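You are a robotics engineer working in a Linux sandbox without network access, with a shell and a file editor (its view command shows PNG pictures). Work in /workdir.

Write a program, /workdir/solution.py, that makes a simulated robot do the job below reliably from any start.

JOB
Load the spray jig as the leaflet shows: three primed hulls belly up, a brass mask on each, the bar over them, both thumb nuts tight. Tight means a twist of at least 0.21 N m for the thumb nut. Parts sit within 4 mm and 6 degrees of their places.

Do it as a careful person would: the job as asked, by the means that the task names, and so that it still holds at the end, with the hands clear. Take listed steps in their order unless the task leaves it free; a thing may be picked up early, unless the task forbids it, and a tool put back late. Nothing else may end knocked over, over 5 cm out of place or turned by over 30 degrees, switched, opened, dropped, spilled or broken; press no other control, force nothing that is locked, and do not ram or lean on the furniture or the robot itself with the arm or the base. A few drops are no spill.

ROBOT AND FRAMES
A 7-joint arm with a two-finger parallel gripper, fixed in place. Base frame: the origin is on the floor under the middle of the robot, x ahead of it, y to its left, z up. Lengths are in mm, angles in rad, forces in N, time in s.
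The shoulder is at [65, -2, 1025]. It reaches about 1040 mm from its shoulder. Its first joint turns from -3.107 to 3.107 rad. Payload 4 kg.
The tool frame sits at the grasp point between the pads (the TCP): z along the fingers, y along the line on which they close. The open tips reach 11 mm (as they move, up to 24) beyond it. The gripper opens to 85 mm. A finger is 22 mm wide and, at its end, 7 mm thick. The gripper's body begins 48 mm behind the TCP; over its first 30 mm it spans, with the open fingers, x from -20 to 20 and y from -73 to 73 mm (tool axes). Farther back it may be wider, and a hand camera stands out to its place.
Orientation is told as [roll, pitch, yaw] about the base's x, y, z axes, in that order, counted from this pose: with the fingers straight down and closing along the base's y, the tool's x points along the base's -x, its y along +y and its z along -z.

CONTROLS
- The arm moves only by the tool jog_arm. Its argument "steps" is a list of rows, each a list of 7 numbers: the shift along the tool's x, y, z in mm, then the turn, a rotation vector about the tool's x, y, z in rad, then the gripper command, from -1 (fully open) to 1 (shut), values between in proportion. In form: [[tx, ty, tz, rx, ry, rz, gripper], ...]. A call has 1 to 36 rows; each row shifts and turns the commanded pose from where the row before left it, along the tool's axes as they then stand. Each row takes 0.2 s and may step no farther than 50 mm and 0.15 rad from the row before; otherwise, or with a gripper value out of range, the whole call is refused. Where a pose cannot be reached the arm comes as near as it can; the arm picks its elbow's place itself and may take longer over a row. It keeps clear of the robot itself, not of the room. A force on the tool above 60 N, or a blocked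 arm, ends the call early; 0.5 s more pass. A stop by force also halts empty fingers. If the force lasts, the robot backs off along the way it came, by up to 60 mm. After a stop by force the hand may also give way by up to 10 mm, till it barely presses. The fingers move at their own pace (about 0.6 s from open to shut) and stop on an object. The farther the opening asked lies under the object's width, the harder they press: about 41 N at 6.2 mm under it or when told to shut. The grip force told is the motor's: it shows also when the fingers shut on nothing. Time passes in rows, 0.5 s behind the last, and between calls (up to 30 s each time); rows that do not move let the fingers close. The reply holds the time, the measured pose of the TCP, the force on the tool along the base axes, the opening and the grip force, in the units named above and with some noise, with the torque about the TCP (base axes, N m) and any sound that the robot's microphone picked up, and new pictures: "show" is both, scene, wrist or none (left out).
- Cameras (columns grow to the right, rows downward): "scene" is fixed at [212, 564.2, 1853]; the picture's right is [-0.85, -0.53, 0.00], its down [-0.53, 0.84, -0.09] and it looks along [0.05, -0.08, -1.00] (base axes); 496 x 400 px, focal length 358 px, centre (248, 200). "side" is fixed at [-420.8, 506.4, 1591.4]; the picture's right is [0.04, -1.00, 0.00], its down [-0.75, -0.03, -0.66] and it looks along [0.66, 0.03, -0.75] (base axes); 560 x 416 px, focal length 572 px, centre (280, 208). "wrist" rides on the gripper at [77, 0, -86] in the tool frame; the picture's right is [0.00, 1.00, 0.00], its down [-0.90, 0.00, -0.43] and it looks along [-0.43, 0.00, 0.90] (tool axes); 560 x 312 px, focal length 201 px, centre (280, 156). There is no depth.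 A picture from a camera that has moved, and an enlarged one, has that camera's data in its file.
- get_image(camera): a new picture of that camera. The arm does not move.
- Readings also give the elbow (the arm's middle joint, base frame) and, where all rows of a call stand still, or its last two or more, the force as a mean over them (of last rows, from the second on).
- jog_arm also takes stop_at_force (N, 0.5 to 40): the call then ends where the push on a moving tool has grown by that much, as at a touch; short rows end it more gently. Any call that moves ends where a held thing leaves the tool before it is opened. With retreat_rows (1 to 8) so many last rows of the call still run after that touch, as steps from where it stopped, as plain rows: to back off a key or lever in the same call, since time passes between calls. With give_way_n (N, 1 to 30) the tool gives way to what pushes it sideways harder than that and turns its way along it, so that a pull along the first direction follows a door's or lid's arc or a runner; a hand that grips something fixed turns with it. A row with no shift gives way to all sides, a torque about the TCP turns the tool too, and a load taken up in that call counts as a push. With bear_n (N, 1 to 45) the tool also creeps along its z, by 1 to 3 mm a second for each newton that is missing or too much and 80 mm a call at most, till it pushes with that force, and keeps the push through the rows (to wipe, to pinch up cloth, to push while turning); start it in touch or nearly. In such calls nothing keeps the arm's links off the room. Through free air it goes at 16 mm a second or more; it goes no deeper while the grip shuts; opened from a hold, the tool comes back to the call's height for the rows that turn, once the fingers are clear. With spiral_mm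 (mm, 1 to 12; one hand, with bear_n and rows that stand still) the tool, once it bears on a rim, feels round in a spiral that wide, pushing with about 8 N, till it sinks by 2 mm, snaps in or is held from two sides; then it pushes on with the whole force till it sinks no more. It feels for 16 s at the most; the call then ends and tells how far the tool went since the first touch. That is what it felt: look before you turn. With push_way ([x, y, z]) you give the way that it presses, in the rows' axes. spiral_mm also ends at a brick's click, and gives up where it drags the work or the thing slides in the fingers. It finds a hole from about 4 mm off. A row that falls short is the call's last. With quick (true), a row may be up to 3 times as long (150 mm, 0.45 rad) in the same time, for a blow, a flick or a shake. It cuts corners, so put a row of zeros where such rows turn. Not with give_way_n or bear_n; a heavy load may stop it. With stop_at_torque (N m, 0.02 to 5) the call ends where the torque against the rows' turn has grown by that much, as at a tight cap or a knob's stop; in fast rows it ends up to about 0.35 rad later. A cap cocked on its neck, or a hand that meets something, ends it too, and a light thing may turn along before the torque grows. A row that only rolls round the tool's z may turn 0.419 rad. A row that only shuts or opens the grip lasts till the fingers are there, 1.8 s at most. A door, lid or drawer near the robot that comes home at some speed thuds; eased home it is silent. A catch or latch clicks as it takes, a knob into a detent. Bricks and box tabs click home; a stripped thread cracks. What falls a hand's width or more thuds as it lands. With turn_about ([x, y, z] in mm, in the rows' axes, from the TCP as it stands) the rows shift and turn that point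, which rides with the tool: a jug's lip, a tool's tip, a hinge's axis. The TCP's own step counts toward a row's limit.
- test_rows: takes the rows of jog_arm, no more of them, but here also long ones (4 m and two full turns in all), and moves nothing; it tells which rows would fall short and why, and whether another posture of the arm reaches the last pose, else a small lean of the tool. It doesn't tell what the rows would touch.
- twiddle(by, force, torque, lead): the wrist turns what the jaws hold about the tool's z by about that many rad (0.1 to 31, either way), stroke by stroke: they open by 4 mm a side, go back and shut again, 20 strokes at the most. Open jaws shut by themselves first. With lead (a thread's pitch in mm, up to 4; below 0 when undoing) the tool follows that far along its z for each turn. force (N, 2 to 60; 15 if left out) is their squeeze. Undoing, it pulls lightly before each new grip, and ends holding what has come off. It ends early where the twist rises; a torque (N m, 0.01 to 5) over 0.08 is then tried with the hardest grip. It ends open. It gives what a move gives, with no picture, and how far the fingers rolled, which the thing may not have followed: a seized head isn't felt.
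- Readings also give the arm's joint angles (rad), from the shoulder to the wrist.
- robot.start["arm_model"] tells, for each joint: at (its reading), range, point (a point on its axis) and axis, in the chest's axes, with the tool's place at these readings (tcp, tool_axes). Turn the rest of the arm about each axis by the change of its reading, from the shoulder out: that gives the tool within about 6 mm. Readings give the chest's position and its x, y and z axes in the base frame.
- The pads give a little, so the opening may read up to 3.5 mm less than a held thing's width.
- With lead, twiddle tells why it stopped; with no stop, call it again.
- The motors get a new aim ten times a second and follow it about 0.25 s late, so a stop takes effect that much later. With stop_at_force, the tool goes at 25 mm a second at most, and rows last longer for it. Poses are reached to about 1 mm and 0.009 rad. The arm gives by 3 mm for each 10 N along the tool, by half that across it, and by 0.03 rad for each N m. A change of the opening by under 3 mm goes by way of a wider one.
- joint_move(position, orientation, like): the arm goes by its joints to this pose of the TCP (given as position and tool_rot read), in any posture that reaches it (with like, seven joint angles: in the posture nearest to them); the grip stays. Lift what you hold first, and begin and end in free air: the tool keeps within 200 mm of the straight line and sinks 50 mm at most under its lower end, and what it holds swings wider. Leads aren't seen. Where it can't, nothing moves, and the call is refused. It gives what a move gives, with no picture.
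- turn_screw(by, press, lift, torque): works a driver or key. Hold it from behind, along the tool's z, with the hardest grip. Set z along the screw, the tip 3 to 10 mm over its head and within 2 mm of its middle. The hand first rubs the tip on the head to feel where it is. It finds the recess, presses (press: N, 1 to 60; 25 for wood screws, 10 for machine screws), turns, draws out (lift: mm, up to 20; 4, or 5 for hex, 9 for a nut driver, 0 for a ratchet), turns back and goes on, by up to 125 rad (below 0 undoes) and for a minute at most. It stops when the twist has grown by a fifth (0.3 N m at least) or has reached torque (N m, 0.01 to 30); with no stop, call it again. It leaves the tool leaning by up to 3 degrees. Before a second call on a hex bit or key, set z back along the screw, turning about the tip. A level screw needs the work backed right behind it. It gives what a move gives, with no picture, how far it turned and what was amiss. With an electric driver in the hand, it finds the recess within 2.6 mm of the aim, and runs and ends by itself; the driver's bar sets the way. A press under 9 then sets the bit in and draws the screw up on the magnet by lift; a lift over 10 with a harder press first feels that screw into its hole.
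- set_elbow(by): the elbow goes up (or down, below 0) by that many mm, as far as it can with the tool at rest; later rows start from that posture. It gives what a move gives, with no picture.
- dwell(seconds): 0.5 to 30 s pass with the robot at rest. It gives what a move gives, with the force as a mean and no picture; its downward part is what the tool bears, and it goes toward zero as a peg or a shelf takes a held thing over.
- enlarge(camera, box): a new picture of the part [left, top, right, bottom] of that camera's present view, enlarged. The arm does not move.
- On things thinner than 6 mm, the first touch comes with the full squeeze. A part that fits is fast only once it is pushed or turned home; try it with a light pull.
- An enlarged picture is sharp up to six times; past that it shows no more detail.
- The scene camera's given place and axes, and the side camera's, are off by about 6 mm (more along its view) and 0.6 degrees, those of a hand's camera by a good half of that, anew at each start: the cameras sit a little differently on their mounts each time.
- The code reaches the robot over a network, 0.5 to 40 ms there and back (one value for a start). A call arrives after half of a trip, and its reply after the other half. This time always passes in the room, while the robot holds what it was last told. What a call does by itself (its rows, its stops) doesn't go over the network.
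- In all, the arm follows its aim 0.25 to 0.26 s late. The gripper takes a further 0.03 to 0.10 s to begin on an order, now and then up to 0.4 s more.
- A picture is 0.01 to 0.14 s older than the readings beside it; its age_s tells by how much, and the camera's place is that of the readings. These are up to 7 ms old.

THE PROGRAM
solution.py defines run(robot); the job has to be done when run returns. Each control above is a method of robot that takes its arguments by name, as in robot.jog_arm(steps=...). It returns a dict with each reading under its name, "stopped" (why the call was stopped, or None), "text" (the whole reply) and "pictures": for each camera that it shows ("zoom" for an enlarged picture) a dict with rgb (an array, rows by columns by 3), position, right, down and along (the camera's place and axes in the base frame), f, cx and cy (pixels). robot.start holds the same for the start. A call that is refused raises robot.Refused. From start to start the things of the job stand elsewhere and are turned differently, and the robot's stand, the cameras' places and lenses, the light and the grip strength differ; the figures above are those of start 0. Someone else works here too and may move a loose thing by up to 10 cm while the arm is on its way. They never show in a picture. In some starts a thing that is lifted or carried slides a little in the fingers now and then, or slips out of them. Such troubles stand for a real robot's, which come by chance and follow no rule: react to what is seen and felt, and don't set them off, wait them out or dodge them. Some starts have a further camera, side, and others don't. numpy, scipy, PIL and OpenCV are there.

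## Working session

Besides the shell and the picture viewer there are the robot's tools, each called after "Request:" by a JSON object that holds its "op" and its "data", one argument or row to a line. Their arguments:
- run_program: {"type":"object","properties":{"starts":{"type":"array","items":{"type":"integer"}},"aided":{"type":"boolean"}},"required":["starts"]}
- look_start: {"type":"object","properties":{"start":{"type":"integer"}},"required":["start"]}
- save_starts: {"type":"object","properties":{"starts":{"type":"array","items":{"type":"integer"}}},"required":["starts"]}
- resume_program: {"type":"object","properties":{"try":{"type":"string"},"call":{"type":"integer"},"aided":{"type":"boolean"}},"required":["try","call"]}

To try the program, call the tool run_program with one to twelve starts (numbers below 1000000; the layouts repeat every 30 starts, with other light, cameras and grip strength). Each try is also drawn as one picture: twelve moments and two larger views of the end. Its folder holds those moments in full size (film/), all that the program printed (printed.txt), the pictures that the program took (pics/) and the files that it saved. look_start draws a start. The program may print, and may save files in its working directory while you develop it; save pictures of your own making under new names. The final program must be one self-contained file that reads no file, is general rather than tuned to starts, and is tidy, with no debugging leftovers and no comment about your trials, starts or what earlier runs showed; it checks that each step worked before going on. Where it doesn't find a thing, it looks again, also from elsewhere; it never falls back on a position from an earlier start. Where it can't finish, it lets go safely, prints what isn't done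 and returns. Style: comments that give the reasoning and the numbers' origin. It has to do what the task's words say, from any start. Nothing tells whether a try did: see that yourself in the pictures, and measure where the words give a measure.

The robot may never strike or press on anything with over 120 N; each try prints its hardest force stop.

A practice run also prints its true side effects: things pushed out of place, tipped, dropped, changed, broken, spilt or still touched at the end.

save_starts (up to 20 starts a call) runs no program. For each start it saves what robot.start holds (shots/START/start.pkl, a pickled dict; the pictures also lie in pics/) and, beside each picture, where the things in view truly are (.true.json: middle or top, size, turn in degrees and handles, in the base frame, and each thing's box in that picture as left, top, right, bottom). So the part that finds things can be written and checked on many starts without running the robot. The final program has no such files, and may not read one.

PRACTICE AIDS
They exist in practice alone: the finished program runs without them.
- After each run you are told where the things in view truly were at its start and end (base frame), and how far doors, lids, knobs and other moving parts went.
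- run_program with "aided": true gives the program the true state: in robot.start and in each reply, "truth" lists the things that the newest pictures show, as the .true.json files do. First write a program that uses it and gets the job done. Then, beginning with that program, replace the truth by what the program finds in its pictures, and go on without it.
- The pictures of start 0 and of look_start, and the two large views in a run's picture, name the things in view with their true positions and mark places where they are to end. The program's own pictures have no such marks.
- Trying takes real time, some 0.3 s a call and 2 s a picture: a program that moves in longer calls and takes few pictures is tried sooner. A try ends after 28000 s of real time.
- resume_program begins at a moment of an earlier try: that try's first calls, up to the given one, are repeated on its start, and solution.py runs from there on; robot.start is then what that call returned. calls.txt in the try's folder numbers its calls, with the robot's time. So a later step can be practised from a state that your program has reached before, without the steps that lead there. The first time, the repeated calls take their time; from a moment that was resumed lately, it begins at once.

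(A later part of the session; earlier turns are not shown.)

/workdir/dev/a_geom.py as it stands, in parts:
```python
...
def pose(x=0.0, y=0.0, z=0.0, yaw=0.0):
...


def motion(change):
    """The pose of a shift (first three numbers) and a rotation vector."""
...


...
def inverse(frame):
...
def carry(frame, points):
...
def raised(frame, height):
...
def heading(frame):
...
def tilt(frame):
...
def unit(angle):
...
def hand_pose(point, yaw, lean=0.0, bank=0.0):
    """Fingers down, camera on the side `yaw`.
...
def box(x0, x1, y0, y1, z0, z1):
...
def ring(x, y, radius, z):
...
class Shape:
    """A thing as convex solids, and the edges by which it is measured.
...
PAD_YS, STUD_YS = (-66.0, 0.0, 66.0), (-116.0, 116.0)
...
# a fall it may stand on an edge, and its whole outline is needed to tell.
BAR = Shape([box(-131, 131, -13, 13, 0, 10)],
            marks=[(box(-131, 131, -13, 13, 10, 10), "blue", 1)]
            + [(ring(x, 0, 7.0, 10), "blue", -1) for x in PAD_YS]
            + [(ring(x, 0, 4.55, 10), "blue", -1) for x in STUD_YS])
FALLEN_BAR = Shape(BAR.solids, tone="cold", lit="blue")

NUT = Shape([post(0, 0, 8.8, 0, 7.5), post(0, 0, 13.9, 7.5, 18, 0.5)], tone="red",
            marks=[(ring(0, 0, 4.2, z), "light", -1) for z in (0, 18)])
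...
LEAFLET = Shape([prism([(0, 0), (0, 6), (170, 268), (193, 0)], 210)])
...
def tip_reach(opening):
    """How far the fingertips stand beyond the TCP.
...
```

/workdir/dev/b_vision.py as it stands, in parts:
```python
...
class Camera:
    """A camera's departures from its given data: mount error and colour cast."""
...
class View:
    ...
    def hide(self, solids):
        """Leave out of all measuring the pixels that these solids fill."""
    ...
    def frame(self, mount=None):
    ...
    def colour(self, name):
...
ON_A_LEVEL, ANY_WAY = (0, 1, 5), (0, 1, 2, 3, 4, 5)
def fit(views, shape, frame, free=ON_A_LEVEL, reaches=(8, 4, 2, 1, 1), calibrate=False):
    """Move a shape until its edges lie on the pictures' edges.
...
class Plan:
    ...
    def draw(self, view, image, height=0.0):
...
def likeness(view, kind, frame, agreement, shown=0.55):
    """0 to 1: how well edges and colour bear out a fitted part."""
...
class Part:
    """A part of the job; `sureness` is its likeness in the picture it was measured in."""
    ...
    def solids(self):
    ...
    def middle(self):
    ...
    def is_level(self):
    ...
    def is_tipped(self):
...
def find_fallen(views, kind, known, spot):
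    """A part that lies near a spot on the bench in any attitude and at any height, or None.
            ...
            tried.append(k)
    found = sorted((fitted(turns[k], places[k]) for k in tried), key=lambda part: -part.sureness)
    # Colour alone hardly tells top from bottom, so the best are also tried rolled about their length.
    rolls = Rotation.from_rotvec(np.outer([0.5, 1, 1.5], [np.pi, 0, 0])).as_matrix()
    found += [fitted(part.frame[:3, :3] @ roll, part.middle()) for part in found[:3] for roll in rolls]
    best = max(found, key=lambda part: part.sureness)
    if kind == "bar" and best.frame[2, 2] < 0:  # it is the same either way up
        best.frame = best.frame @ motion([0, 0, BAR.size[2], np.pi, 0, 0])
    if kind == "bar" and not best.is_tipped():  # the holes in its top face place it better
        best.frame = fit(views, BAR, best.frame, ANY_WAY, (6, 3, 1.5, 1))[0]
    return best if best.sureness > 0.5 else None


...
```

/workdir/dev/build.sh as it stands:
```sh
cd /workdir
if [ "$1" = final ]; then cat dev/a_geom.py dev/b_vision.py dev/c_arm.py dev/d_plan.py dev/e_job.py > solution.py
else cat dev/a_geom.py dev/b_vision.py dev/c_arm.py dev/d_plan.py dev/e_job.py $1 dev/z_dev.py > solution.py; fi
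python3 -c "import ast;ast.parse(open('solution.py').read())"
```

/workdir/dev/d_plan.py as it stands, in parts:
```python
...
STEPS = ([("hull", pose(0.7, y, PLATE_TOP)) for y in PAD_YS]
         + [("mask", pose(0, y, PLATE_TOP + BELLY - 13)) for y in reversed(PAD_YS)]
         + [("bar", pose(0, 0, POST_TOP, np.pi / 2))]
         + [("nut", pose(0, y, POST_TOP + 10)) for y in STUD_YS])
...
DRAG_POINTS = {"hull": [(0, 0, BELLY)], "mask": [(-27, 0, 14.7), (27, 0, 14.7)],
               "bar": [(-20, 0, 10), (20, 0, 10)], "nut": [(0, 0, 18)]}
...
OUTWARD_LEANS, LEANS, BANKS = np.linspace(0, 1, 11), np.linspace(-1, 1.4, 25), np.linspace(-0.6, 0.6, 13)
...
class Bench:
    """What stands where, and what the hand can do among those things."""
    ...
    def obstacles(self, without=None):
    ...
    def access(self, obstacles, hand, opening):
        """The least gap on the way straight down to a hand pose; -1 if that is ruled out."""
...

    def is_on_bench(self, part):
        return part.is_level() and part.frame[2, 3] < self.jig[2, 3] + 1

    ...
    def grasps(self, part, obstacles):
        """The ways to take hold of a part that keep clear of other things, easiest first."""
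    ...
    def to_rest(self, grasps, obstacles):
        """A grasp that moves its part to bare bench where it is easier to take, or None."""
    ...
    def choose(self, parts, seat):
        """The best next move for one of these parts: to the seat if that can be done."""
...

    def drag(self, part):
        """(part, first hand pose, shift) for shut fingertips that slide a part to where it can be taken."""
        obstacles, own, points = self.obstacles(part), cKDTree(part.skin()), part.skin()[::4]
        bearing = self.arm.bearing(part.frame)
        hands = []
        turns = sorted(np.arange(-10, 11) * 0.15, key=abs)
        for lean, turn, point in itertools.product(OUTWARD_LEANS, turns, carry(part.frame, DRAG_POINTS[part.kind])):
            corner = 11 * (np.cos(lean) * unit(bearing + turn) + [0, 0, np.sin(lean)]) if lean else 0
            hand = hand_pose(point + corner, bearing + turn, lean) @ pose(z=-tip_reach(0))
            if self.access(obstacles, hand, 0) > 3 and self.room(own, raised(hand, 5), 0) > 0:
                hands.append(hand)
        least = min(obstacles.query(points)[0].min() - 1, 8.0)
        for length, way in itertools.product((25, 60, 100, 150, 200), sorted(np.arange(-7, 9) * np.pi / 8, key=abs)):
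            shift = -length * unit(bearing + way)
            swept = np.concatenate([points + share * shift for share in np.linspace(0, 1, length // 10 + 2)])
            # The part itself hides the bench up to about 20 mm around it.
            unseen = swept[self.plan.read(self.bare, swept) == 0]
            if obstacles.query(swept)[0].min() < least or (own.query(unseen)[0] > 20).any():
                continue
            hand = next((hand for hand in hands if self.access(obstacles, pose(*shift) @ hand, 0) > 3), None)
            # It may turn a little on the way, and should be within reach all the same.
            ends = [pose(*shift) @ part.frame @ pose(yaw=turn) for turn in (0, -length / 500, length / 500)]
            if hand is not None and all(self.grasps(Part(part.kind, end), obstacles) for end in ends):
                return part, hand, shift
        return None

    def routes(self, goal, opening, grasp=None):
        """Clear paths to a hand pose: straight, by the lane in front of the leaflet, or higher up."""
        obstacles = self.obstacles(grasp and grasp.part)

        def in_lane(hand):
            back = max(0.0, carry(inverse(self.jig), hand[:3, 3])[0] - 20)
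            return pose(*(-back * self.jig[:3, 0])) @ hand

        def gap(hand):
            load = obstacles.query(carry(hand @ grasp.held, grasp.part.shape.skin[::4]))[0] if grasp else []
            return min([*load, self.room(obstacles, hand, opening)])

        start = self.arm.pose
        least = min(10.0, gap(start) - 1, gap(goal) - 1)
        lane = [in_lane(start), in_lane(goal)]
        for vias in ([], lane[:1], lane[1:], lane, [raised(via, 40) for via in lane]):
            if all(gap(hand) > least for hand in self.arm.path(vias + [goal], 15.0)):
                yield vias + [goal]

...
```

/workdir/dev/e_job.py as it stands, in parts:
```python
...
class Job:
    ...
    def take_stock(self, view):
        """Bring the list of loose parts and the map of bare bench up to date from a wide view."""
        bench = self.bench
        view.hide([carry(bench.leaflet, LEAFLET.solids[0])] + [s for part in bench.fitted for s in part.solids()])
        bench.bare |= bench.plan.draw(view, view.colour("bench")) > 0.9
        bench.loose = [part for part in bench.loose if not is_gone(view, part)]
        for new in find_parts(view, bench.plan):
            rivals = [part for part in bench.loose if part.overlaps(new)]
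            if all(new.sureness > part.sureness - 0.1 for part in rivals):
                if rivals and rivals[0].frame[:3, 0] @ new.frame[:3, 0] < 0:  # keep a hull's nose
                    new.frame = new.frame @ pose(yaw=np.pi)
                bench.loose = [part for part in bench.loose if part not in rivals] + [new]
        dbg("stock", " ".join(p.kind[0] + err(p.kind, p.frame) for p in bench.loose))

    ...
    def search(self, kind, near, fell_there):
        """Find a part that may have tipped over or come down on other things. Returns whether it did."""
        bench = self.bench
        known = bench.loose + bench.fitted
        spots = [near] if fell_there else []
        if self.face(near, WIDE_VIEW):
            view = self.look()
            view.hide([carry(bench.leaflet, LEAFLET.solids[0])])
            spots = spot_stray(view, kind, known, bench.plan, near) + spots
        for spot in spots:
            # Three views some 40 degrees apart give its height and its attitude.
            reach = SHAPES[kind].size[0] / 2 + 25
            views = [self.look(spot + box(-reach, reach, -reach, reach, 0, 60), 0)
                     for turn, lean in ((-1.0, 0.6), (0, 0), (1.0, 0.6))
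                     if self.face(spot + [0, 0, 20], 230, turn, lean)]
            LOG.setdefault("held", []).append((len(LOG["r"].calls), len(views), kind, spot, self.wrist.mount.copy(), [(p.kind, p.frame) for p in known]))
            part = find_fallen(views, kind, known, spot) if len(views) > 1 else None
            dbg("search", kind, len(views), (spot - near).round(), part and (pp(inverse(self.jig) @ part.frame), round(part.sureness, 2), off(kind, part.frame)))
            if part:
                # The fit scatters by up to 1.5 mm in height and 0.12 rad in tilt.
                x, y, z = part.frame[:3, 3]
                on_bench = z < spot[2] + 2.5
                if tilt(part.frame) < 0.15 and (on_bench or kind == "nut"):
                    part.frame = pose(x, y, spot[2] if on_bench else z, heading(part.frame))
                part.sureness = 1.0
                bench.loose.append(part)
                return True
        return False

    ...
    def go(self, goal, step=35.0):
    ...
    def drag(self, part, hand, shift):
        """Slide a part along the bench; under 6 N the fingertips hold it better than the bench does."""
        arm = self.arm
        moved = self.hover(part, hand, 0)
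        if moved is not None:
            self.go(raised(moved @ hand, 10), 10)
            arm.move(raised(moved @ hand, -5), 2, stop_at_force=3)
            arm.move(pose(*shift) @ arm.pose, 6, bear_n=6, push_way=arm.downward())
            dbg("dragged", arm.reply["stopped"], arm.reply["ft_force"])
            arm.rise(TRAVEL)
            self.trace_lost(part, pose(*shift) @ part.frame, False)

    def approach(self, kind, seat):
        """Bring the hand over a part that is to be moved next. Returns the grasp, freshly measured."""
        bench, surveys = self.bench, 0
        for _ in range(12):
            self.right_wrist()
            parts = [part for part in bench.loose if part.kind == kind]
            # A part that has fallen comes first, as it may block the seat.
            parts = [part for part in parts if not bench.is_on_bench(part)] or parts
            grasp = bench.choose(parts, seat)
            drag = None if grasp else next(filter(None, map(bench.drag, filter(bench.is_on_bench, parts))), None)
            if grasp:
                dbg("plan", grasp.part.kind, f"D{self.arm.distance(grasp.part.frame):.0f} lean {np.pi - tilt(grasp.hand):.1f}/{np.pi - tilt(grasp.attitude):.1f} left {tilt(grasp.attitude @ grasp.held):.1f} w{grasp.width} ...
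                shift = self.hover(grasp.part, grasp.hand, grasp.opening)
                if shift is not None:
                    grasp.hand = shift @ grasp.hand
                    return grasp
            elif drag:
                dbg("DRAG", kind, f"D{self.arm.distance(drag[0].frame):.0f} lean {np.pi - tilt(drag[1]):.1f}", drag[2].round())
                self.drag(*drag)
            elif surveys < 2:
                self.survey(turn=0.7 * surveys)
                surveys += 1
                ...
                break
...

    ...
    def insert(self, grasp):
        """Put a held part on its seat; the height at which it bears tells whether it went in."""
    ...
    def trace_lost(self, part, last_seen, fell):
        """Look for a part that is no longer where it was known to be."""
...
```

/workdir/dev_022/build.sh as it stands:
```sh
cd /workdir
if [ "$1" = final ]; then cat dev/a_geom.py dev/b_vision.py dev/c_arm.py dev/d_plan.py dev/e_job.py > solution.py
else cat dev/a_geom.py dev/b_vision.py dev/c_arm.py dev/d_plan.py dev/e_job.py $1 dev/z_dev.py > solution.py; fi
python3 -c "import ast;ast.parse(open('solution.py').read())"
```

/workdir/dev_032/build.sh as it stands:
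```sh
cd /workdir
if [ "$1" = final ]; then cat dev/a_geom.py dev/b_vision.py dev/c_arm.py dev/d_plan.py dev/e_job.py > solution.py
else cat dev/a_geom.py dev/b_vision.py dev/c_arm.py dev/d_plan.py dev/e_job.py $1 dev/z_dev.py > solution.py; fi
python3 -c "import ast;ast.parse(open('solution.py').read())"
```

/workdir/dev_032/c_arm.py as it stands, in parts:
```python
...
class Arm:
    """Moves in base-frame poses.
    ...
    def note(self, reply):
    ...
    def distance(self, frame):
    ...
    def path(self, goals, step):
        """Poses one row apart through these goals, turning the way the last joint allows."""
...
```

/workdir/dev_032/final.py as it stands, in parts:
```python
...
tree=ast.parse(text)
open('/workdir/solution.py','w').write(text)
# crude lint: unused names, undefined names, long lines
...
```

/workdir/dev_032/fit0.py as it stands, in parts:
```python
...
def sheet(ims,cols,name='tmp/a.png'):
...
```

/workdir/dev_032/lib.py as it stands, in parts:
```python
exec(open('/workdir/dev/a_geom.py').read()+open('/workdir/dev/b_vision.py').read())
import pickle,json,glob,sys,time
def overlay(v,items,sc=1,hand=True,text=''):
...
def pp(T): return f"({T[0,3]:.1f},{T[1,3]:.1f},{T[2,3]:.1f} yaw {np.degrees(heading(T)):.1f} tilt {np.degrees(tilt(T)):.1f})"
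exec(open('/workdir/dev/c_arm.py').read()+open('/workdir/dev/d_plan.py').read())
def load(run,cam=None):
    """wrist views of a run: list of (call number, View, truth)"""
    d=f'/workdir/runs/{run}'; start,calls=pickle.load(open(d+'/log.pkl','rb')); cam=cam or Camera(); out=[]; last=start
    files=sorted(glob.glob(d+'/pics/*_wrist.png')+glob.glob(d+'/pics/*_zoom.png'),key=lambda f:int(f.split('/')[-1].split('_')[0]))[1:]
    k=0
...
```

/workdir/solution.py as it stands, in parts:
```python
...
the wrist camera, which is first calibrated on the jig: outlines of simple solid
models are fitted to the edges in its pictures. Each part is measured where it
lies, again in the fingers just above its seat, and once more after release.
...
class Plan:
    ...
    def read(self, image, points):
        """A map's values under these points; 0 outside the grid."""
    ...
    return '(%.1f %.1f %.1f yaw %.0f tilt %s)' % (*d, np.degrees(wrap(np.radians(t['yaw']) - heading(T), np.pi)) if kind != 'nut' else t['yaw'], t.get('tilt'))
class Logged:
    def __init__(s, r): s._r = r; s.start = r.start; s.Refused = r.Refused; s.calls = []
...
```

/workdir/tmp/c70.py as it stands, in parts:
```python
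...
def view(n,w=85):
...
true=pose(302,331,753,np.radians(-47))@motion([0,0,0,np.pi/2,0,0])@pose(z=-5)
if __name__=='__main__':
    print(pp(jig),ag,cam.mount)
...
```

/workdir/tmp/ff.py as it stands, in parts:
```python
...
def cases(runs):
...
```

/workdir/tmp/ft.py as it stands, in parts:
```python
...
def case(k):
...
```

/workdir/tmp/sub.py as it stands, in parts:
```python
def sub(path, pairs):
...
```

```bash
cd /workdir; for s in 310 302 304 306 313 314 316 319 320 323; do echo "== $s"; awk '/DROP bar/{f=1} f' runs/034_start$s/dbg.txt | grep -E "search|TROUBLE [^d]|DRAG|put " | sed -E 's/np.float64//; s/\[ *-?[0-9]+\. +-?[0-9]+\. +-?[0-9]+\.\]//; s/search bar 3//' | cut -c1-150; done
```

```text
== 310
[388]   ('(-95.7,-8.4,-0.0 yaw -82.8 tilt 0.6)', (1.0), '(0.6 0.1 0.1 yaw -0 tilt 180)')
[421]   ('(-91.7,14.7,-0.6 yaw -87.2 tilt 0.9)', (1.0), '(-0.4 0.5 0.7 yaw 0 tilt 0)')
[454]   ('(-99.9,11.3,-0.3 yaw -86.5 tilt 1.1)', (1.0), '(0.5 0.1 0.4 yaw -1 tilt 180)')
[487]   ('(-70.3,17.1,0.8 yaw 90.0 tilt 9.8)', (0.76), '(-0.7 -0.7 5.3 yaw 0 tilt 146)')
== 302
[265]   ('(-86.1,1.2,-0.1 yaw 85.1 tilt 0.4)', (0.99), '(-0.0 -0.6 0.4 yaw -0 tilt 180)')
[265] DRAG bar D460 lean 0.0 
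[311]   ('(-82.5,-14.3,0.2 yaw 89.9 tilt 0.3)', (1.0), '(-0.1 0.2 0.1 yaw 0 tilt 180)')
[311] DRAG bar D471 lean 0.0 
[357]   ('(-44.1,8.3,27.9 yaw -93.9 tilt 6.0)', (0.88), '(-0.0 0.1 0.4 yaw -0 tilt 6)')
[368] TROUBLE stopped in row 8: the held thing left the tool; the commande 0.0 (-57.4,-127.2,102.5 yaw -62.6 tilt 178.0)
[386]   ('(-94.3,-38.9,12.3 yaw -82.9 tilt 86.8)', (0.91), '(-0.3 0.7 -0.4 yaw -0 tilt 90)')
[418]   ('(-52.5,-215.3,0.1 yaw 133.7 tilt 2.4)', (1.0), '(-0.7 -0.1 0.2 yaw 0 tilt 180)')
[451]   ('(-117.5,5.8,-0.3 yaw -94.2 tilt 0.5)', (1.0), '(-0.2 0.1 0.6 yaw 0 tilt 0)')
[484]   ('(-47.6,-7.8,27.5 yaw 102.2 tilt 6.2)', (0.88), '(-0.3 -0.2 0.8 yaw -0 tilt 6)')
[521]   put (0.6 -0.6 0.0 | 0 0 -2) true (-0.2 -0.8 0.3 yaw 0 tilt 0)
== 304
[245]   ('(-104.8,15.6,0.2 yaw -90.4 tilt 0.4)', (1.0), '(0.5 0.4 -0.1 yaw 0 tilt 180)')
[278]   ('(-36.8,-6.4,29.0 yaw -90.6 tilt 7.7)', (0.89), '(0.6 0.2 0.1 yaw -1 tilt 173)')
[326]   ('(-100.0,-3.5,0.2 yaw -90.2 tilt 0.5)', (1.0), '(0.5 0.5 -0.1 yaw 0 tilt 180)')
[359]   ('(-43.1,-0.4,29.0 yaw 92.2 tilt 6.6)', (0.96), '(-0.9 -0.7 0.1 yaw -0 tilt 6)')
[407]   ('(-71.2,23.6,21.5 yaw -178.9 tilt 52.7)', (0.88), '(-0.4 -0.1 -0.7 yaw -0 tilt 130)')
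[439]   ('(-42.9,345.0,13.0 yaw -135.4 tilt 85.7)', (0.89), '(0.3 -0.2 -1.5 yaw 0 tilt 90)')
[471]   ('(-34.8,336.4,-0.1 yaw -134.0 tilt 0.9)', (0.93), '(-0.0 0.8 0.2 yaw -0 tilt 180)')
[495]   put (-0.0 0.1 0.0 | 0 0 0) true (1.5 0.9 0.1 yaw -0 tilt 180)
== 306
[308]   ('(-92.6,9.8,-0.3 yaw 89.8 tilt 0.2)', (1.0), '(-0.3 -0.3 0.2 yaw 0 tilt 180)')
[341]   ('(-114.5,4.5,-0.0 yaw -90.2 tilt 1.0)', (1.0), '(0.1 0.4 -0.1 yaw 0 tilt 0)')
[374]   ('(-42.4,-15.4,28.4 yaw -90.2 tilt 6.5)', (0.91), '(0.5 0.3 0.5 yaw 0 tilt 173)')
[409] TROUBLE stopped in row 8: the held thing left the tool; the commande 0.3 (-45.6,-164.1,102.2 yaw 22.6 tilt 179.8)
[427]   ('(-35.7,-184.9,-0.3 yaw 173.8 tilt 0.3)', (0.93), '(-0.3 0.7 0.2 yaw 0 tilt 0)')
[433] TROUBLE the fingers met something beside the bar 41.6 (-34.6,-183.9,40.1 yaw -5.9 tilt 179.8)
[439] DRAG bar D575 lean 0.0 
[472]   put (-0.2 -0.2 0.0 | 0 0 1) true (0.4 -0.4 -0.1 yaw 0 tilt 0)
== 313
[233]   ('(-96.8,24.9,-0.2 yaw -92.3 tilt 0.4)', (1.0), '(-0.5 0.2 0.2 yaw 0 tilt 180)')
[266]   ('(-32.1,-0.5,29.2 yaw -92.0 tilt 1.9)', (0.93), '(-0.2 0.7 0.8 yaw -0 tilt 180)')
[314]   ('(-99.2,-10.5,-0.3 yaw -95.5 tilt 0.7)', (1.0), '(0.2 0.3 0.3 yaw -1 tilt 180)')
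[347]   ('(-150.2,2.2,0.2 yaw -90.1 tilt 0.1)', (0.99), '(0.0 0.5 -0.2 yaw 0 tilt 180)')
[380]   ('(-90.8,-18.4,-0.1 yaw -90.3 tilt 0.4)', (1.0), '(-0.6 0.4 0.1 yaw 0 tilt 0)')
[401]   put (-0.3 -0.6 0.0 | 0 0 1) true (-0.4 0.2 -0.0 yaw -0 tilt 0)
== 314
[260]   ('(-78.1,-6.0,-0.2 yaw 90.1 tilt 1.1)', (0.98), '(-0.2 -1.1 0.0 yaw -0 tilt 0)')
[260] DRAG bar D447 lean 0.0 
[306]   ('(-84.0,8.4,12.6 yaw 87.9 tilt 86.8)', (0.89), '(-0.4 -0.0 0.0 yaw 0 tilt 90)')
[338]   ('(-46.0,209.9,-0.3 yaw -149.6 tilt 1.0)', (0.9), '(-0.5 7.6 8.1 yaw -0 tilt 133)')
[371]   ('(-96.6,3.9,16.8 yaw -116.2 tilt 13.5)', (0.92), '(-0.3 0.6 0.1 yaw 0 tilt 14)')
[419]   ('(-39.2,9.6,28.9 yaw 16.1 tilt 7.7)', (0.83), '(0.9 -0.0 -0.1 yaw -0 tilt 172)')
[467]   ('(-80.4,-7.7,12.8 yaw -88.6 tilt 85.3)', (0.9), '(0.6 0.3 -0.7 yaw -0 tilt 90)')
[499]   ('(-43.2,205.0,-0.4 yaw 30.5 tilt 1.2)', (0.9), '(0.3 -0.6 0.3 yaw 0 tilt 0)')
[518]   put (0.1 0.2 0.0 | 0 0 2) true (-0.3 -0.9 -0.1 yaw -0 tilt 0)
== 316
[225]   ('(-31.3,3.0,29.2 yaw -91.3 tilt 1.9)', (0.94), '(0.1 0.9 0.8 yaw 0 tilt 0)')
[273]   ('(-103.8,-17.7,-0.0 yaw -94.7 tilt 0.6)', (1.0), '(0.3 1.0 0.1 yaw -0 tilt 180)')
[306]   ('(-116.8,-13.3,-0.3 yaw 104.8 tilt 0.5)', (0.99), '(0.1 -0.6 0.4 yaw 0 tilt 0)')
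[339]   ('(-84.6,5.3,13.0 yaw -89.7 tilt 89.5)', (0.94), '(0.1 -0.1 0.3 yaw -0 tilt 90)')
[379]   ('(-66.9,206.6,-0.3 yaw -132.2 tilt 1.5)', (0.97), '(-0.8 7.4 8.2 yaw 0 tilt 134)')
[412]   ('(-82.0,-1.3,-0.3 yaw 92.8 tilt 0.1)', (0.99), '(0.2 -0.5 0.4 yaw -0 tilt 180)')
[412] DRAG bar D455 lean 0.0 
[449]   put (0.3 -0.1 0.0 | 0 0 -1) true (0.7 1.2 0.1 yaw -0 tilt 180)
== 319
[254]   ('(-42.2,15.3,28.9 yaw -88.1 tilt 6.5)', (0.91), '(0.0 0.2 0.1 yaw 0 tilt 174)')
[302]   ('(-103.3,8.7,0.3 yaw 92.0 tilt 0.3)', (1.0), '(0.3 -0.6 -0.3 yaw -0 tilt 0)')
[335]   ('(-50.2,-6.6,27.9 yaw -89.6 tilt 3.8)', (0.96), '(-0.0 0.1 0.1 yaw -0 tilt 4)')
[383]   ('(-86.6,-4.7,-0.1 yaw 84.9 tilt 0.3)', (1.0), '(0.3 -0.2 0.1 yaw 0 tilt 180)')
[393] TROUBLE stopped in row 11: the held thing left the tool; the command 0.1 (-89.5,-32.1,104.2 yaw 85.0 tilt 162.9)
[411]   ('(-91.2,-4.9,0.0 yaw 83.1 tilt 0.7)', (1.0), '(-0.3 0.0 -0.0 yaw -0 tilt 180)')
[444]   ('(-32.4,19.3,29.7 yaw 85.0 tilt 1.9)', (0.95), '(-0.4 -0.7 0.2 yaw -0 tilt 180)')
[481]   put (0.6 -0.3 0.0 | 0 0 -3) true (0.4 -0.6 -0.0 yaw -0 tilt 180)
== 320
[218]   ('(-47.5,-17.1,28.3 yaw 87.6 tilt 6.5)', (0.94), '(-0.1 -0.1 -0.3 yaw 0 tilt 6)')
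== 323
[245]   ('(-106.7,13.4,-0.5 yaw -85.6 tilt 0.5)', (1.0), '(0.1 0.0 0.5 yaw -1 tilt 180)')
[278]   ('(-84.9,1.4,-0.1 yaw -93.6 tilt 0.1)', (1.0), '(-0.6 0.8 0.1 yaw -1 tilt 180)')
[278] DRAG bar D469 lean 0.0 
[324]   ('(-104.4,-1.1,0.2 yaw 89.7 tilt 0.3)', (1.0), '(0.2 -0.5 -0.2 yaw 0 tilt 0)')
[357]   ('(-111.5,-14.9,-0.1 yaw -87.4 tilt 0.4)', (1.0), '(0.1 0.4 0.1 yaw 0 tilt 180)')
[390]   ('(-109.0,-17.4,-0.1 yaw 93.4 tilt 0.1)', (1.0), '(0.3 -0.1 0.1 yaw -1 tilt 0)')
[411]   put (-0.3 0.6 0.0 | 0 0 1) true (0.2 0.7 -0.0 yaw -0 tilt 0)
```

```bash
cd /workdir; tail -8 runs/034_start320/dbg.txt | cut -c1-200; tail -8 runs/034_start310/dbg.txt | cut -c1-200; cat > tmp/g1.py <<'E'
import sys; sys.path.insert(0,'tmp')
from ff import *
ims=[]
for run,n,kind,spot,known,views,tr in cases(['034_start310','034_start320']):
    if (run[-3:],n) in (('310',487),('320',218)):
        p=find_fallen(views,kind,known,spot); print(pp(p.frame),p.sureness,[t for t in tr if 'bar' in t['name']])
        ims+=[overlay(v,[(FALLEN_BAR,p.frame)],1,False,f'{run} {n}') for v in views]
for run in ('034_start304','034_start313','034_start316'):
    L=load(run); ims.append(overlay(L[-1][1],[],1,False,run))
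sheet(ims,3)
E
python3 tmp/g1.py
```

```text
[194] held (-0.8 0.6 0.0 | 0 -0 -1) 1.0 (-0.8 0.6 -0.0 | -0 5 -1) 1.0 true (-0.4 0.3 -0.0 yaw -0 tilt 0) w 26.0
[200] DROP bar (-43.2,-17.0,74.9 yaw -92.1 tilt 0.4)
[200] TROUBLE dropped 0.0 (-43.7,-18.0,101.2 yaw -92.1 tilt 179.4)
[218] search bar 3 [1. 0. 0.] ('(-47.5,-17.1,28.3 yaw 87.6 tilt 6.5)', np.float64(0.94), '(-0.1 -0.1 -0.3 yaw 0 tilt 6)')
[222] stock n0/0 n1/0 b13/-0
[226] stock n1/0 n0/0 b34/-0
[230] stock n0/0 b34/-0 n1/0
[234] stock b34/-0 n1/0 n0/0
[463] held (-0.0 -0.5 0.0 | 0 0 4) 0.96 (0.1 -0.5 -0.3 | -0 -6 4) 0.95 true (0.4 0.5 0.1 yaw -0 tilt 180) w 26.0
[469] DROP bar (-50.6,15.5,74.0 yaw -87.8 tilt 0.1)
[469] TROUBLE dropped 0.3 (-50.1,15.4,100.5 yaw 91.9 tilt 179.9)
[487] search bar 3 [-1. -2.  0.] ('(-70.3,17.1,0.8 yaw 90.0 tilt 9.8)', np.float64(0.76), '(-0.7 -0.7 5.3 yaw 0 tilt 146)')
[491] stock b1/180 n2/0 n1/0
[495] stock b1/180 n1/0 n0/0
[499] stock b1/180 n0/0 n2/0
[503] stock b1/180 n0/0 n1/0
(291.4,358.1,740.7 yaw -45.0 tilt 9.8) 0.7791164658634538 [{'name': 'clamp bar', 'centre': [291.0, 357.0, 751.0], 'size': [262.0, 26.0, 10.0], 'yaw': -45.0, 'tilt': 146, 'foot_top_z': [740.0, 763.0]}]
(402.3,279.4,768.3 yaw -47.4 tilt 6.5) 0.8940905602455871 [{'name': 'clamp bar', 'centre': [402.0, 279.0, 773.0], 'size': [262.0, 26.0, 10.0], 'yaw': 133.0, 'tilt': 6, 'foot_top_z': [766.0, 780.0]}]
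```

View /workdir/tmp/a.png

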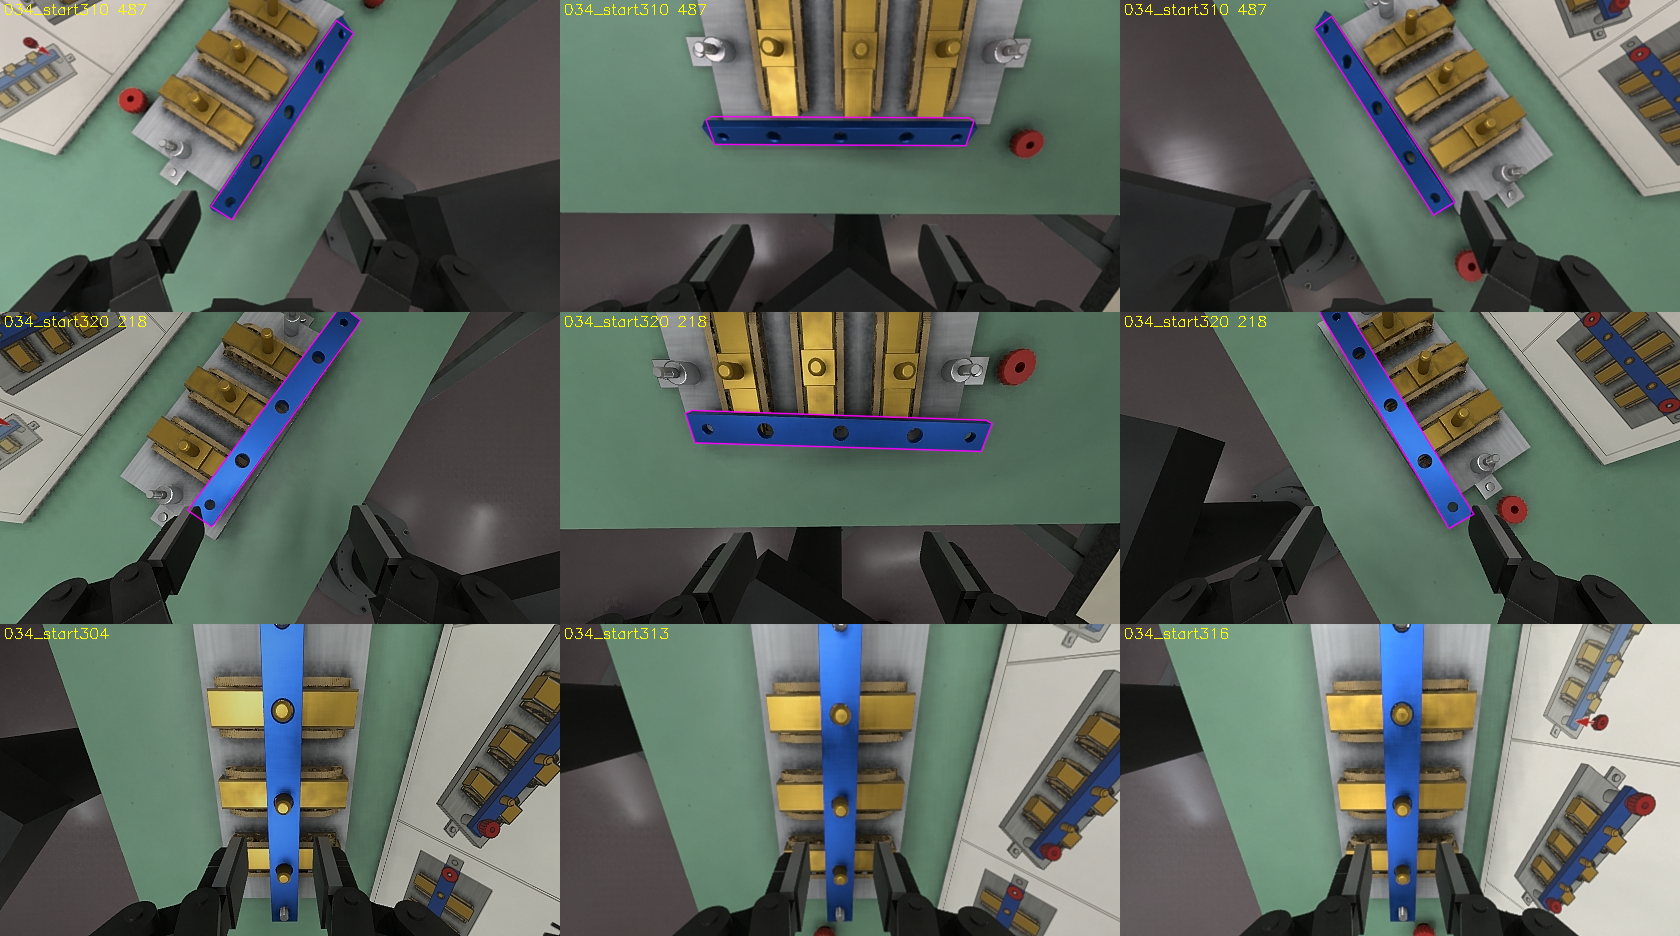

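```bash
cd /workdir; cat > tmp/replay.py <<'E'
"""replay a dev run offline up to call n; returns the job's state as plain data"""
import sys,pickle,glob,os,cv2,numpy as np
class Halt(BaseException): pass
def replay(run,n):
    d=f'/workdir/runs/{run}'; start,calls=pickle.load(open(d+'/log.pkl','rb'))
    src=open(d+'/solution.py').read(); src=src[:src.index('class Logged:')]
    G={}; exec(src,G); G['dbg']=lambda *a:None
    files=sorted([f for f in glob.glob(d+'/pics/*.png') if not f.split('/')[-1].startswith('000_')],key=lambda f:int(f.split('/')[-1].split('_')[0]))
    class R:
        class Refused(Exception): pass
        def __init__(s): s.start=start; s.calls=[]; s.k=0
        def __getattr__(s,name):
            def call(**k):
                if len(s.calls)>=n: raise Halt
                nm,args,r=calls[len(s.calls)]; s.calls.append(0); assert nm==name,(len(s.calls),nm,name)
                if isinstance(r,tuple): raise s.Refused(r[1])
                r=dict(r); pics={}
                for c,p in r['pictures'].items(): pics[c]=dict(p,rgb=cv2.imread(files[s.k])[...,::-1].copy()); s.k+=1
                r['pictures']=pics; return r
            return call
    r=R(); G['LOG']['r']=r; jobs=[]
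    init=G['Job'].__init__
    def i2(self,robot): init(self,robot); jobs.append(self)
    G['Job'].__init__=i2
    try: G['run'](r)
    except Halt: pass
    j=jobs[0]; b=j.bench
    return dict(start=start,jig=j.jig,leaflet=b.leaflet,bare=b.bare,loose=[(p.kind,p.frame) for p in b.loose],fitted=[(p.kind,p.frame) for p in b.fitted],reply=j.arm.reply)
if __name__=='__main__':
    pickle.dump(replay(sys.argv[1],int(sys.argv[2])),open(f'/workdir/tmp/st_{sys.argv[1]}_{sys.argv[2]}.pkl','wb'))
E
(python3 tmp/replay.py 034_start320 218 & python3 tmp/replay.py 034_start310 487; wait) 2>&1 | tail; ls tmp/st_*
```

```text
tmp/st_034_start310_487.pkl
tmp/st_034_start320_218.pkl
```

```bash
cd /workdir; cat > tmp/g2.py <<'E'
import sys; sys.path.insert(0,'dev')
from lib import *
def state(name):
    S=pickle.load(open(f'tmp/st_{name}.pkl','rb'))
    class R: start=S['start']
    arm=Arm(R); arm.note(S['reply']); b=Bench(arm,S['jig'],S['leaflet']); b.bare=S['bare']
    b.loose=[Part(*p) for p in S['loose']]; b.fitted=[Part(*p) for p in S['fitted']]
    return b
if __name__=='__main__':
    ims=[]
    for name in ('034_start320_218','034_start310_487'):
        b=state(name); p=b.loose[-1]; print([ (q.kind,pp(inverse(b.jig)@q.frame)) for q in b.loose], b.arm.distance(b.jig), b.arm.distance(p.frame))
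        ob=b.obstacles(p); gs=b.grasps(p,ob); print(len(gs),[(pp(inverse(b.jig)@g.hand),g.opening) for g in gs[:4]])
        print(b.to_rest(gs,ob))
        room=cv2.distanceTransform(b.bare.astype(np.uint8),cv2.DIST_L2,5)*b.plan.cell
        im=np.repeat(np.clip(b.bare*60+room*3,0,255).astype(np.uint8)[...,None],3,2)
        dist=np.linalg.norm(b.plan.points[...,:2]-b.arm.shoulder[:2],axis=-1)
        im[(abs(dist-420)<1.5)|(abs(dist-660)<1.5)]=(0,0,255)
        ims.append(cv2.resize(np.ascontiguousarray(im.transpose(1,0,2)[::-1,::-1]),None,fx=1.5,fy=1.5))
    sheet(ims,2)
E
python3 tmp/g2.py
```

```text
[('nut', '(2.5,-171.8,0.0 yaw 22.0 tilt 0.0)'), ('nut', '(50.6,385.4,0.0 yaw 3.2 tilt 0.0)'), ('bar', '(-47.5,-17.1,28.3 yaw 87.6 tilt 6.5)')] 487.8517300107846 441.78809830135714
160 [('(-50.5,-17.1,54.3 yaw -92.4 tilt 173.5)', 42.0), ('(-50.9,-17.1,58.3 yaw -92.4 tilt 173.5)', 42.0), ('(-50.5,-17.1,54.3 yaw 87.6 tilt 173.5)', 42.0), ('(-50.9,-17.1,58.3 yaw 87.6 tilt 173.5)', 42.0)]
None
[('nut', '(82.4,101.8,0.0 yaw 56.9 tilt 0.0)'), ('nut', '(-81.2,-172.5,0.0 yaw -1.3 tilt 0.0)'), ('bar', '(-70.3,17.1,0.8 yaw 90.0 tilt 9.8)')] 492.3442034601633 426.25456036174745
0 []
None
```

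View /workdir/tmp/a.png

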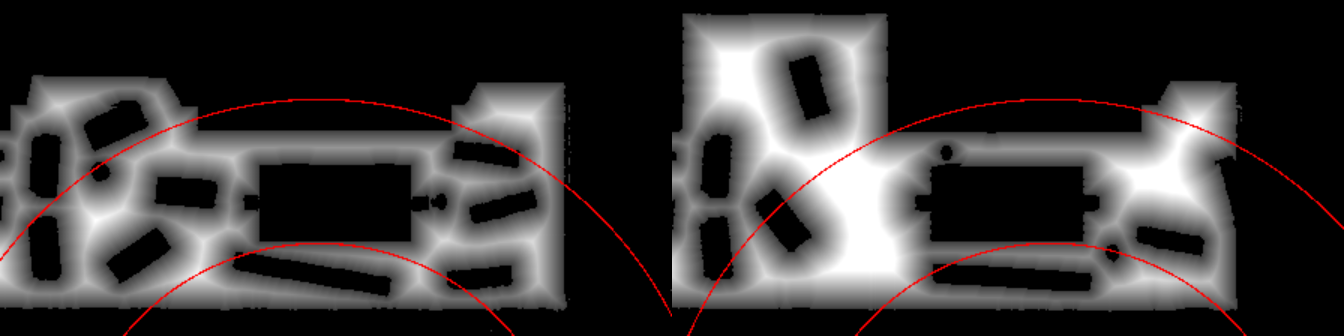

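```bash
cd /workdir; cat > tmp/g3.py <<'E'
import sys; sys.path.insert(0,'tmp')
from ff import *
for run,n,kind,spot,known,views,tr in cases(['034_start310']):
    if n!=487: continue
    t=[t for t in tr if 'bar' in t['name']][0]
    for roll in range(-90,91,10):
        f=pose(*t['centre'],np.radians(t['yaw']))@motion([0,0,0,np.radians(roll),0,0])@pose(z=-5)
        g,ag=fit(views,FALLEN_BAR,f,ANY_WAY,(6,3,1.5,1))
        g2,ag2=fit(views,BAR,g,ANY_WAY,(6,3,1.5,1))
        print(roll,pp(g),round(ag,2),np.round(np.mean([likeness(v,'bar',g,ag,.25) for v in views]),2),'|',pp(g2),round(ag2,2))
E
python3 tmp/g3.py
```

```text
-90 (289.5,358.0,753.4 yaw -45.0 tilt 89.6) 0.4 0.4 | (290.2,356.8,759.5 yaw -44.9 tilt 79.6) 0.41
-80 (287.3,359.5,765.4 yaw -45.0 tilt 74.2) 0.52 0.52 | (289.6,357.4,759.5 yaw -44.9 tilt 79.8) 0.41
-70 (288.3,353.6,752.2 yaw -45.0 tilt 40.2) 0.59 0.59 | (291.4,358.1,740.7 yaw -45.0 tilt 9.8) 0.68
-60 (288.3,353.7,752.2 yaw -45.0 tilt 40.3) 0.58 0.58 | (291.4,358.1,740.7 yaw -45.0 tilt 9.8) 0.68
-50 (291.7,358.2,741.3 yaw -45.0 tilt 10.4) 0.76 0.76 | (291.4,358.1,740.7 yaw -45.0 tilt 9.8) 0.68
-40 (291.8,358.1,741.3 yaw -45.0 tilt 10.4) 0.76 0.76 | (291.4,358.1,740.7 yaw -45.0 tilt 9.8) 0.68
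-30 (291.7,358.2,741.3 yaw -45.0 tilt 10.4) 0.76 0.76 | (291.4,358.1,740.7 yaw -45.0 tilt 9.8) 0.68
-20 (291.7,358.2,741.3 yaw -45.0 tilt 10.4) 0.76 0.76 | (291.4,358.1,740.7 yaw -45.0 tilt 9.8) 0.68
-10 (291.7,358.2,741.3 yaw -45.0 tilt 10.4) 0.76 0.76 | (291.4,358.1,740.7 yaw -45.0 tilt 9.8) 0.68
0 (291.7,358.2,741.3 yaw -45.0 tilt 10.4) 0.76 0.76 | (291.4,358.1,740.7 yaw -45.0 tilt 9.8) 0.68
10 (291.7,358.2,741.3 yaw -45.0 tilt 10.4) 0.76 0.76 | (291.4,358.1,740.7 yaw -45.0 tilt 9.8) 0.68
20 (291.7,358.2,741.3 yaw -45.0 tilt 10.4) 0.76 0.76 | (291.4,358.1,740.7 yaw -45.0 tilt 9.8) 0.68
30 (291.7,358.2,741.3 yaw -45.0 tilt 10.4) 0.76 0.76 | (291.4,358.1,740.7 yaw -45.0 tilt 9.8) 0.68
40 (292.8,359.5,747.0 yaw -45.0 tilt 32.5) 0.72 0.72 | (291.4,358.1,740.7 yaw -45.0 tilt 9.8) 0.68
50 (292.8,359.5,747.0 yaw -45.0 tilt 32.5) 0.72 0.72 | (291.4,358.1,740.7 yaw -45.0 tilt 9.8) 0.68
60 (292.8,359.5,747.1 yaw -45.0 tilt 32.5) 0.73 0.73 | (291.4,358.1,740.7 yaw -45.0 tilt 9.8) 0.68
70 (292.8,359.5,747.1 yaw -45.0 tilt 32.5) 0.73 0.73 | (291.4,358.1,740.7 yaw -45.0 tilt 9.8) 0.68
80 (292.1,359.6,749.8 yaw -45.1 tilt 49.7) 0.48 0.48 | (292.8,359.6,747.4 yaw -45.0 tilt 32.4) 0.92
90 (296.5,365.1,753.4 yaw -45.0 tilt 90.4) 0.4 0.4 | (302.2,366.3,764.5 yaw -44.4 tilt 84.5) 0.42
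```

```bash
cd /workdir; python3 - <<'E'
import sys; sys.path.insert(0,'tmp')
from sub import sub
sub('dev/a_geom.py',[
(("BAR = Shape([box(-131, 131, -13, 13, 0, 10)],","NUT = Shape("),
'''BAR_HOLES = [(x, 7.0) for x in PAD_YS] + [(x, 4.55) for x in STUD_YS]
BAR = Shape([box(-131, 131, -13, 13, 0, 10)],
            marks=[(box(-131, 131, -13, 13, 10, 10), "blue", 1)]
            + [(ring(x, 0, radius, 10), "blue", -1) for x, radius in BAR_HOLES])
FALLEN_BAR = Shape(BAR.solids, tone="cold", lit="blue",
                   marks=[(ring(x, 0, radius, z), "blue", -1) for x, radius in BAR_HOLES for z in (0, 10)])

'''),
])
sub('dev/b_vision.py',[
("""    if kind == "bar" and not best.is_tipped():  # the holes in its top face place it better
        best.frame = fit(views, BAR, best.frame, ANY_WAY, (6, 3, 1.5, 1))[0]
""",""),
])
E
rm tmp/cases.pkl; python3 -c "
import sys; sys.path.insert(0,'tmp')
import ft; print(len(ft.C))"
cat > tmp/fb.py <<'E'
import sys; sys.path.insert(0,'tmp')
from ft import *
for k in [k for k,c in enumerate(C) if c[2]=='bar'][int(sys.argv[1])::2]:
    run,n,kind,spot,known,views,tr=case(k); t0=time.time()
    ts=[t for t in tr if t['name'].endswith(kind)]
    if not ts: continue
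    p=find_fallen(views,kind,known,spot)
    if p is None: print(k,run,n,kind,'NONE',flush=True); continue
    t=ts[0]; tt=min(t['tilt'],180-t['tilt'])
    def rep(p):
        e=np.linalg.norm(np.array(t['centre'])-p.middle()); tl=np.degrees(tilt(p.frame))
        return f"s{p.sureness:.2f} e{e:.1f} t{tl:.0f}/{tt}", e>2 or abs(tl-tt)>2.6
    a,bad=rep(p)
    f,ag=fit(views,BAR,p.frame,ANY_WAY,(2,1,1)); b,bad2=rep(Part('bar',f,ag))
    if bad or bad2 or tt>20: print(k,run[:3]+run[9:],n,a,'|',b,flush=True)
    else: print('ok',end=' ')
E
python3 tmp/fb.py 0 > tmp/p0.txt 2>&1 & python3 tmp/fb.py 1 > tmp/p1.txt 2>&1; wait; cat tmp/p0.txt tmp/p1.txt; python3 tmp/c70.py | tail -1
```

```text
231
Still running in the background as job /tmp/bash_jobs.1000/ac4bde6e5355 (pid 8598).
```

```bash
cat /tmp/bash_jobs.1000/ac4bde6e5355/stdout /tmp/bash_jobs.1000/ac4bde6e5355/stderr
```

```text
231
19 0232 414 s0.84 e0.5 t14/9 | s0.94 e0.7 t9/9
ok ok ok ok ok ok ok ok 177 034302 357 s0.89 e0.7 t1/6 | s0.92 e0.4 t6/6
179 034302 418 s1.00 e0.7 t3/0 | s1.00 e0.8 t2/0
ok ok ok 187 034304 439 s0.83 e1.6 t85/90 | s0.46 e2.3 t85/90
ok ok ok ok 202 034310 487 s0.76 e0.7 t33/34 | s0.92 e1.0 t32/34
ok ok ok ok 212 034314 467 s0.84 e1.0 t85/90 | s0.78 e8.2 t86/90
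ok ok ok ok ok ok ok ok ok ok ok ok ok ok 147 03117 367 s0.87 e1.2 t1/7 | s0.91 e1.1 t7/7
ok ok ok 178 034302 386 s0.84 e0.9 t87/90 | s0.00 e19.6 t97/90
ok ok ok 186 034304 407 s0.80 e0.7 t53/50 | s0.56 e0.8 t47/50
ok ok 193 034306 374 s0.90 e0.8 t4/7 | s0.96 e0.8 t7/7
ok ok ok ok ok 209 034314 306 s0.84 e0.4 t87/90 | s0.50 e4.4 t103/90
ok ok ok 217 034316 339 s0.87 e0.3 t89/90 | s0.46 e2.2 t86/90
ok ok ok ok ok ok ('(298.8,327.9,753.1 yaw 132.9 tilt 86.9)', np.float64(0.9059583632447955))
```

```bash
cd /workdir; python3 - <<'E'
import sys; sys.path.insert(0,'tmp')
from sub import sub
sub('dev/d_plan.py',[
(("    def drag(self, part):","    def routes("),
'''    def drag(self, part):
        """(part, first hand pose, shift) for shut fingertips that slide a part to where it can be taken, or None."""
        skin, obstacles, bearing = part.skin(), self.obstacles(part), self.arm.bearing(part.frame)
        if skin[:, 2].min() > self.jig[2, 3] + 3:  # it would take along what it lies on
            return None
        own, points, spots = cKDTree(skin), skin[::4], carry(part.frame, DRAG_POINTS[part.kind])
        if not part.is_level():  # what leans on something is drawn away by its ridge
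            spots = [skin[np.argmax(skin[:, 2] - 0.3 * np.linalg.norm((skin - spot)[:, :2], axis=1))] for spot in spots]
        flat = pose(*part.frame[:2, 3], self.jig[2, 3], heading(part.frame))
        hands = []
        turns = sorted(np.arange(-10, 11) * 0.15, key=abs)
        for lean, turn, spot in itertools.product(OUTWARD_LEANS, turns, spots):
            corner = 11 * (np.cos(lean) * unit(bearing + turn) + [0, 0, np.sin(lean)]) if lean else 0
            hand = hand_pose(spot + corner, bearing + turn, lean) @ pose(z=-tip_reach(0))
            if self.access(obstacles, hand, 0) > 3 and self.room(own, raised(hand, 5), 0) > 0:
                hands.append(hand)
        least = min(obstacles.query(points)[0].min() - 1, 8.0)
        for length, way in itertools.product((25, 60, 100, 150, 200), sorted(np.arange(-7, 9) * np.pi / 8, key=abs)):
            shift = -length * unit(bearing + way)
            swept = np.concatenate([points + share * shift for share in np.linspace(0, 1, length // 10 + 2)])
            # The part itself hides the bench up to about 20 mm around it.
            unseen = swept[self.plan.read(self.bare, swept) == 0]
            if obstacles.query(swept)[0].min() < least or (own.query(unseen)[0] > 20).any():
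                continue
            hand = next((hand for hand in hands if self.access(obstacles, pose(*shift) @ hand, 0) > 3), None)
            # It may turn a little on the way, and should be within reach all the same.
            ends = [pose(*shift) @ flat @ pose(yaw=turn) for turn in (0, -length / 500, length / 500)]
            if hand is not None and all(self.grasps(Part(part.kind, end), obstacles) for end in ends):
                return part, hand, shift
        return None

'''),
("""    def is_on_bench(self, part):
""","""    def note_bare(self, view):
        self.bare |= self.plan.draw(view, view.colour("bench")) > 0.9

    def is_on_bench(self, part):
"""),
])
sub('dev/e_job.py',[
("""        bench.bare |= bench.plan.draw(view, view.colour("bench")) > 0.9
""","""        bench.note_bare(view)
"""),
("""            if all(new.sureness > part.sureness - 0.1 for part in rivals):
""","""            # From one view, a part that leans or lies on others can pass for one on the bench.
            if all(bench.is_on_bench(part) and new.sureness > part.sureness - 0.1 for part in rivals):
"""),
("""            view.hide([carry(bench.leaflet, LEAFLET.solids[0])])
""","""            view.hide([carry(bench.leaflet, LEAFLET.solids[0])])
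            bench.note_bare(view)
"""),
("""            self.go(raised(moved @ hand, 10), 10)
""","""            self.go(raised(moved @ hand, 15), 10)
"""),
("""            self.trace_lost(part, pose(*shift) @ part.frame, False)
""","""            self.trace_lost(part, pose(*shift) @ part.frame, not part.is_level())
"""),
("""map(bench.drag, filter(bench.is_on_bench, parts))), None)""","""map(bench.drag, parts)), None)"""),
])
E
cat > tmp/g4.py <<'E'
import sys; sys.path.insert(0,'tmp')
from g2 import *
b=state('034_start310_487'); p=b.loose[-1]; p.frame=pose(291,357,751,np.radians(-45))@motion([0,0,0,np.radians(33),0,0])@pose(z=-5)
print(pp(inverse(b.jig)@p.frame), carry(inverse(b.jig),p.skin()[p.skin()[:,2].argmax()]))
t=time.time(); print(b.choose([p],b.jig@STEPS[6][1])); d=b.drag(p); print(time.time()-t, d and (pp(inverse(b.jig)@d[1]), b.jig[:3,:3].T@d[2]))
E
python3 tmp/g4.py
```

```text
(-68.6,16.5,6.9 yaw -90.0 tilt 33.0) [-63.09315862 147.48233105  22.3679702 ]
None
19.617393732070923 None
```

```bash
cd /workdir; cat >> tmp/g4.py <<'E'
from ff import cases
H=pickle.load(open('runs/034_start310/held.pkl','rb')); cam=Camera(); L=load('034_start310',cam); cam.mount=H[-1][4]
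b.note_bare([l for l in L if l[0]<=487][-4][1])
t=time.time(); d=b.drag(p); print(time.time()-t, d and (pp(inverse(b.jig)@d[1]), b.jig[:3,:3].T@d[2]))
E
sed -i 's/^t=time.time(); print(b.choose.*$//' tmp/g4.py; python3 tmp/g4.py
```

```text
(-68.6,16.5,6.9 yaw -90.0 tilt 33.0) [-63.09315862 147.48233105  22.3679702 ]
5.640837907791138 ('(-67.8,35.8,43.7 yaw 12.0 tilt 180.0)', array([-24.45191692,  -5.20612708,   0.        ]))
```

```bash
cd /workdir; sh dev/build.sh dev/y_bar.py; python3 dev/final.py; sh dev/build.sh dev/y_bar.py
```

```text
unused []
undefined []
unused attrs []
1659 lines; long: []
```

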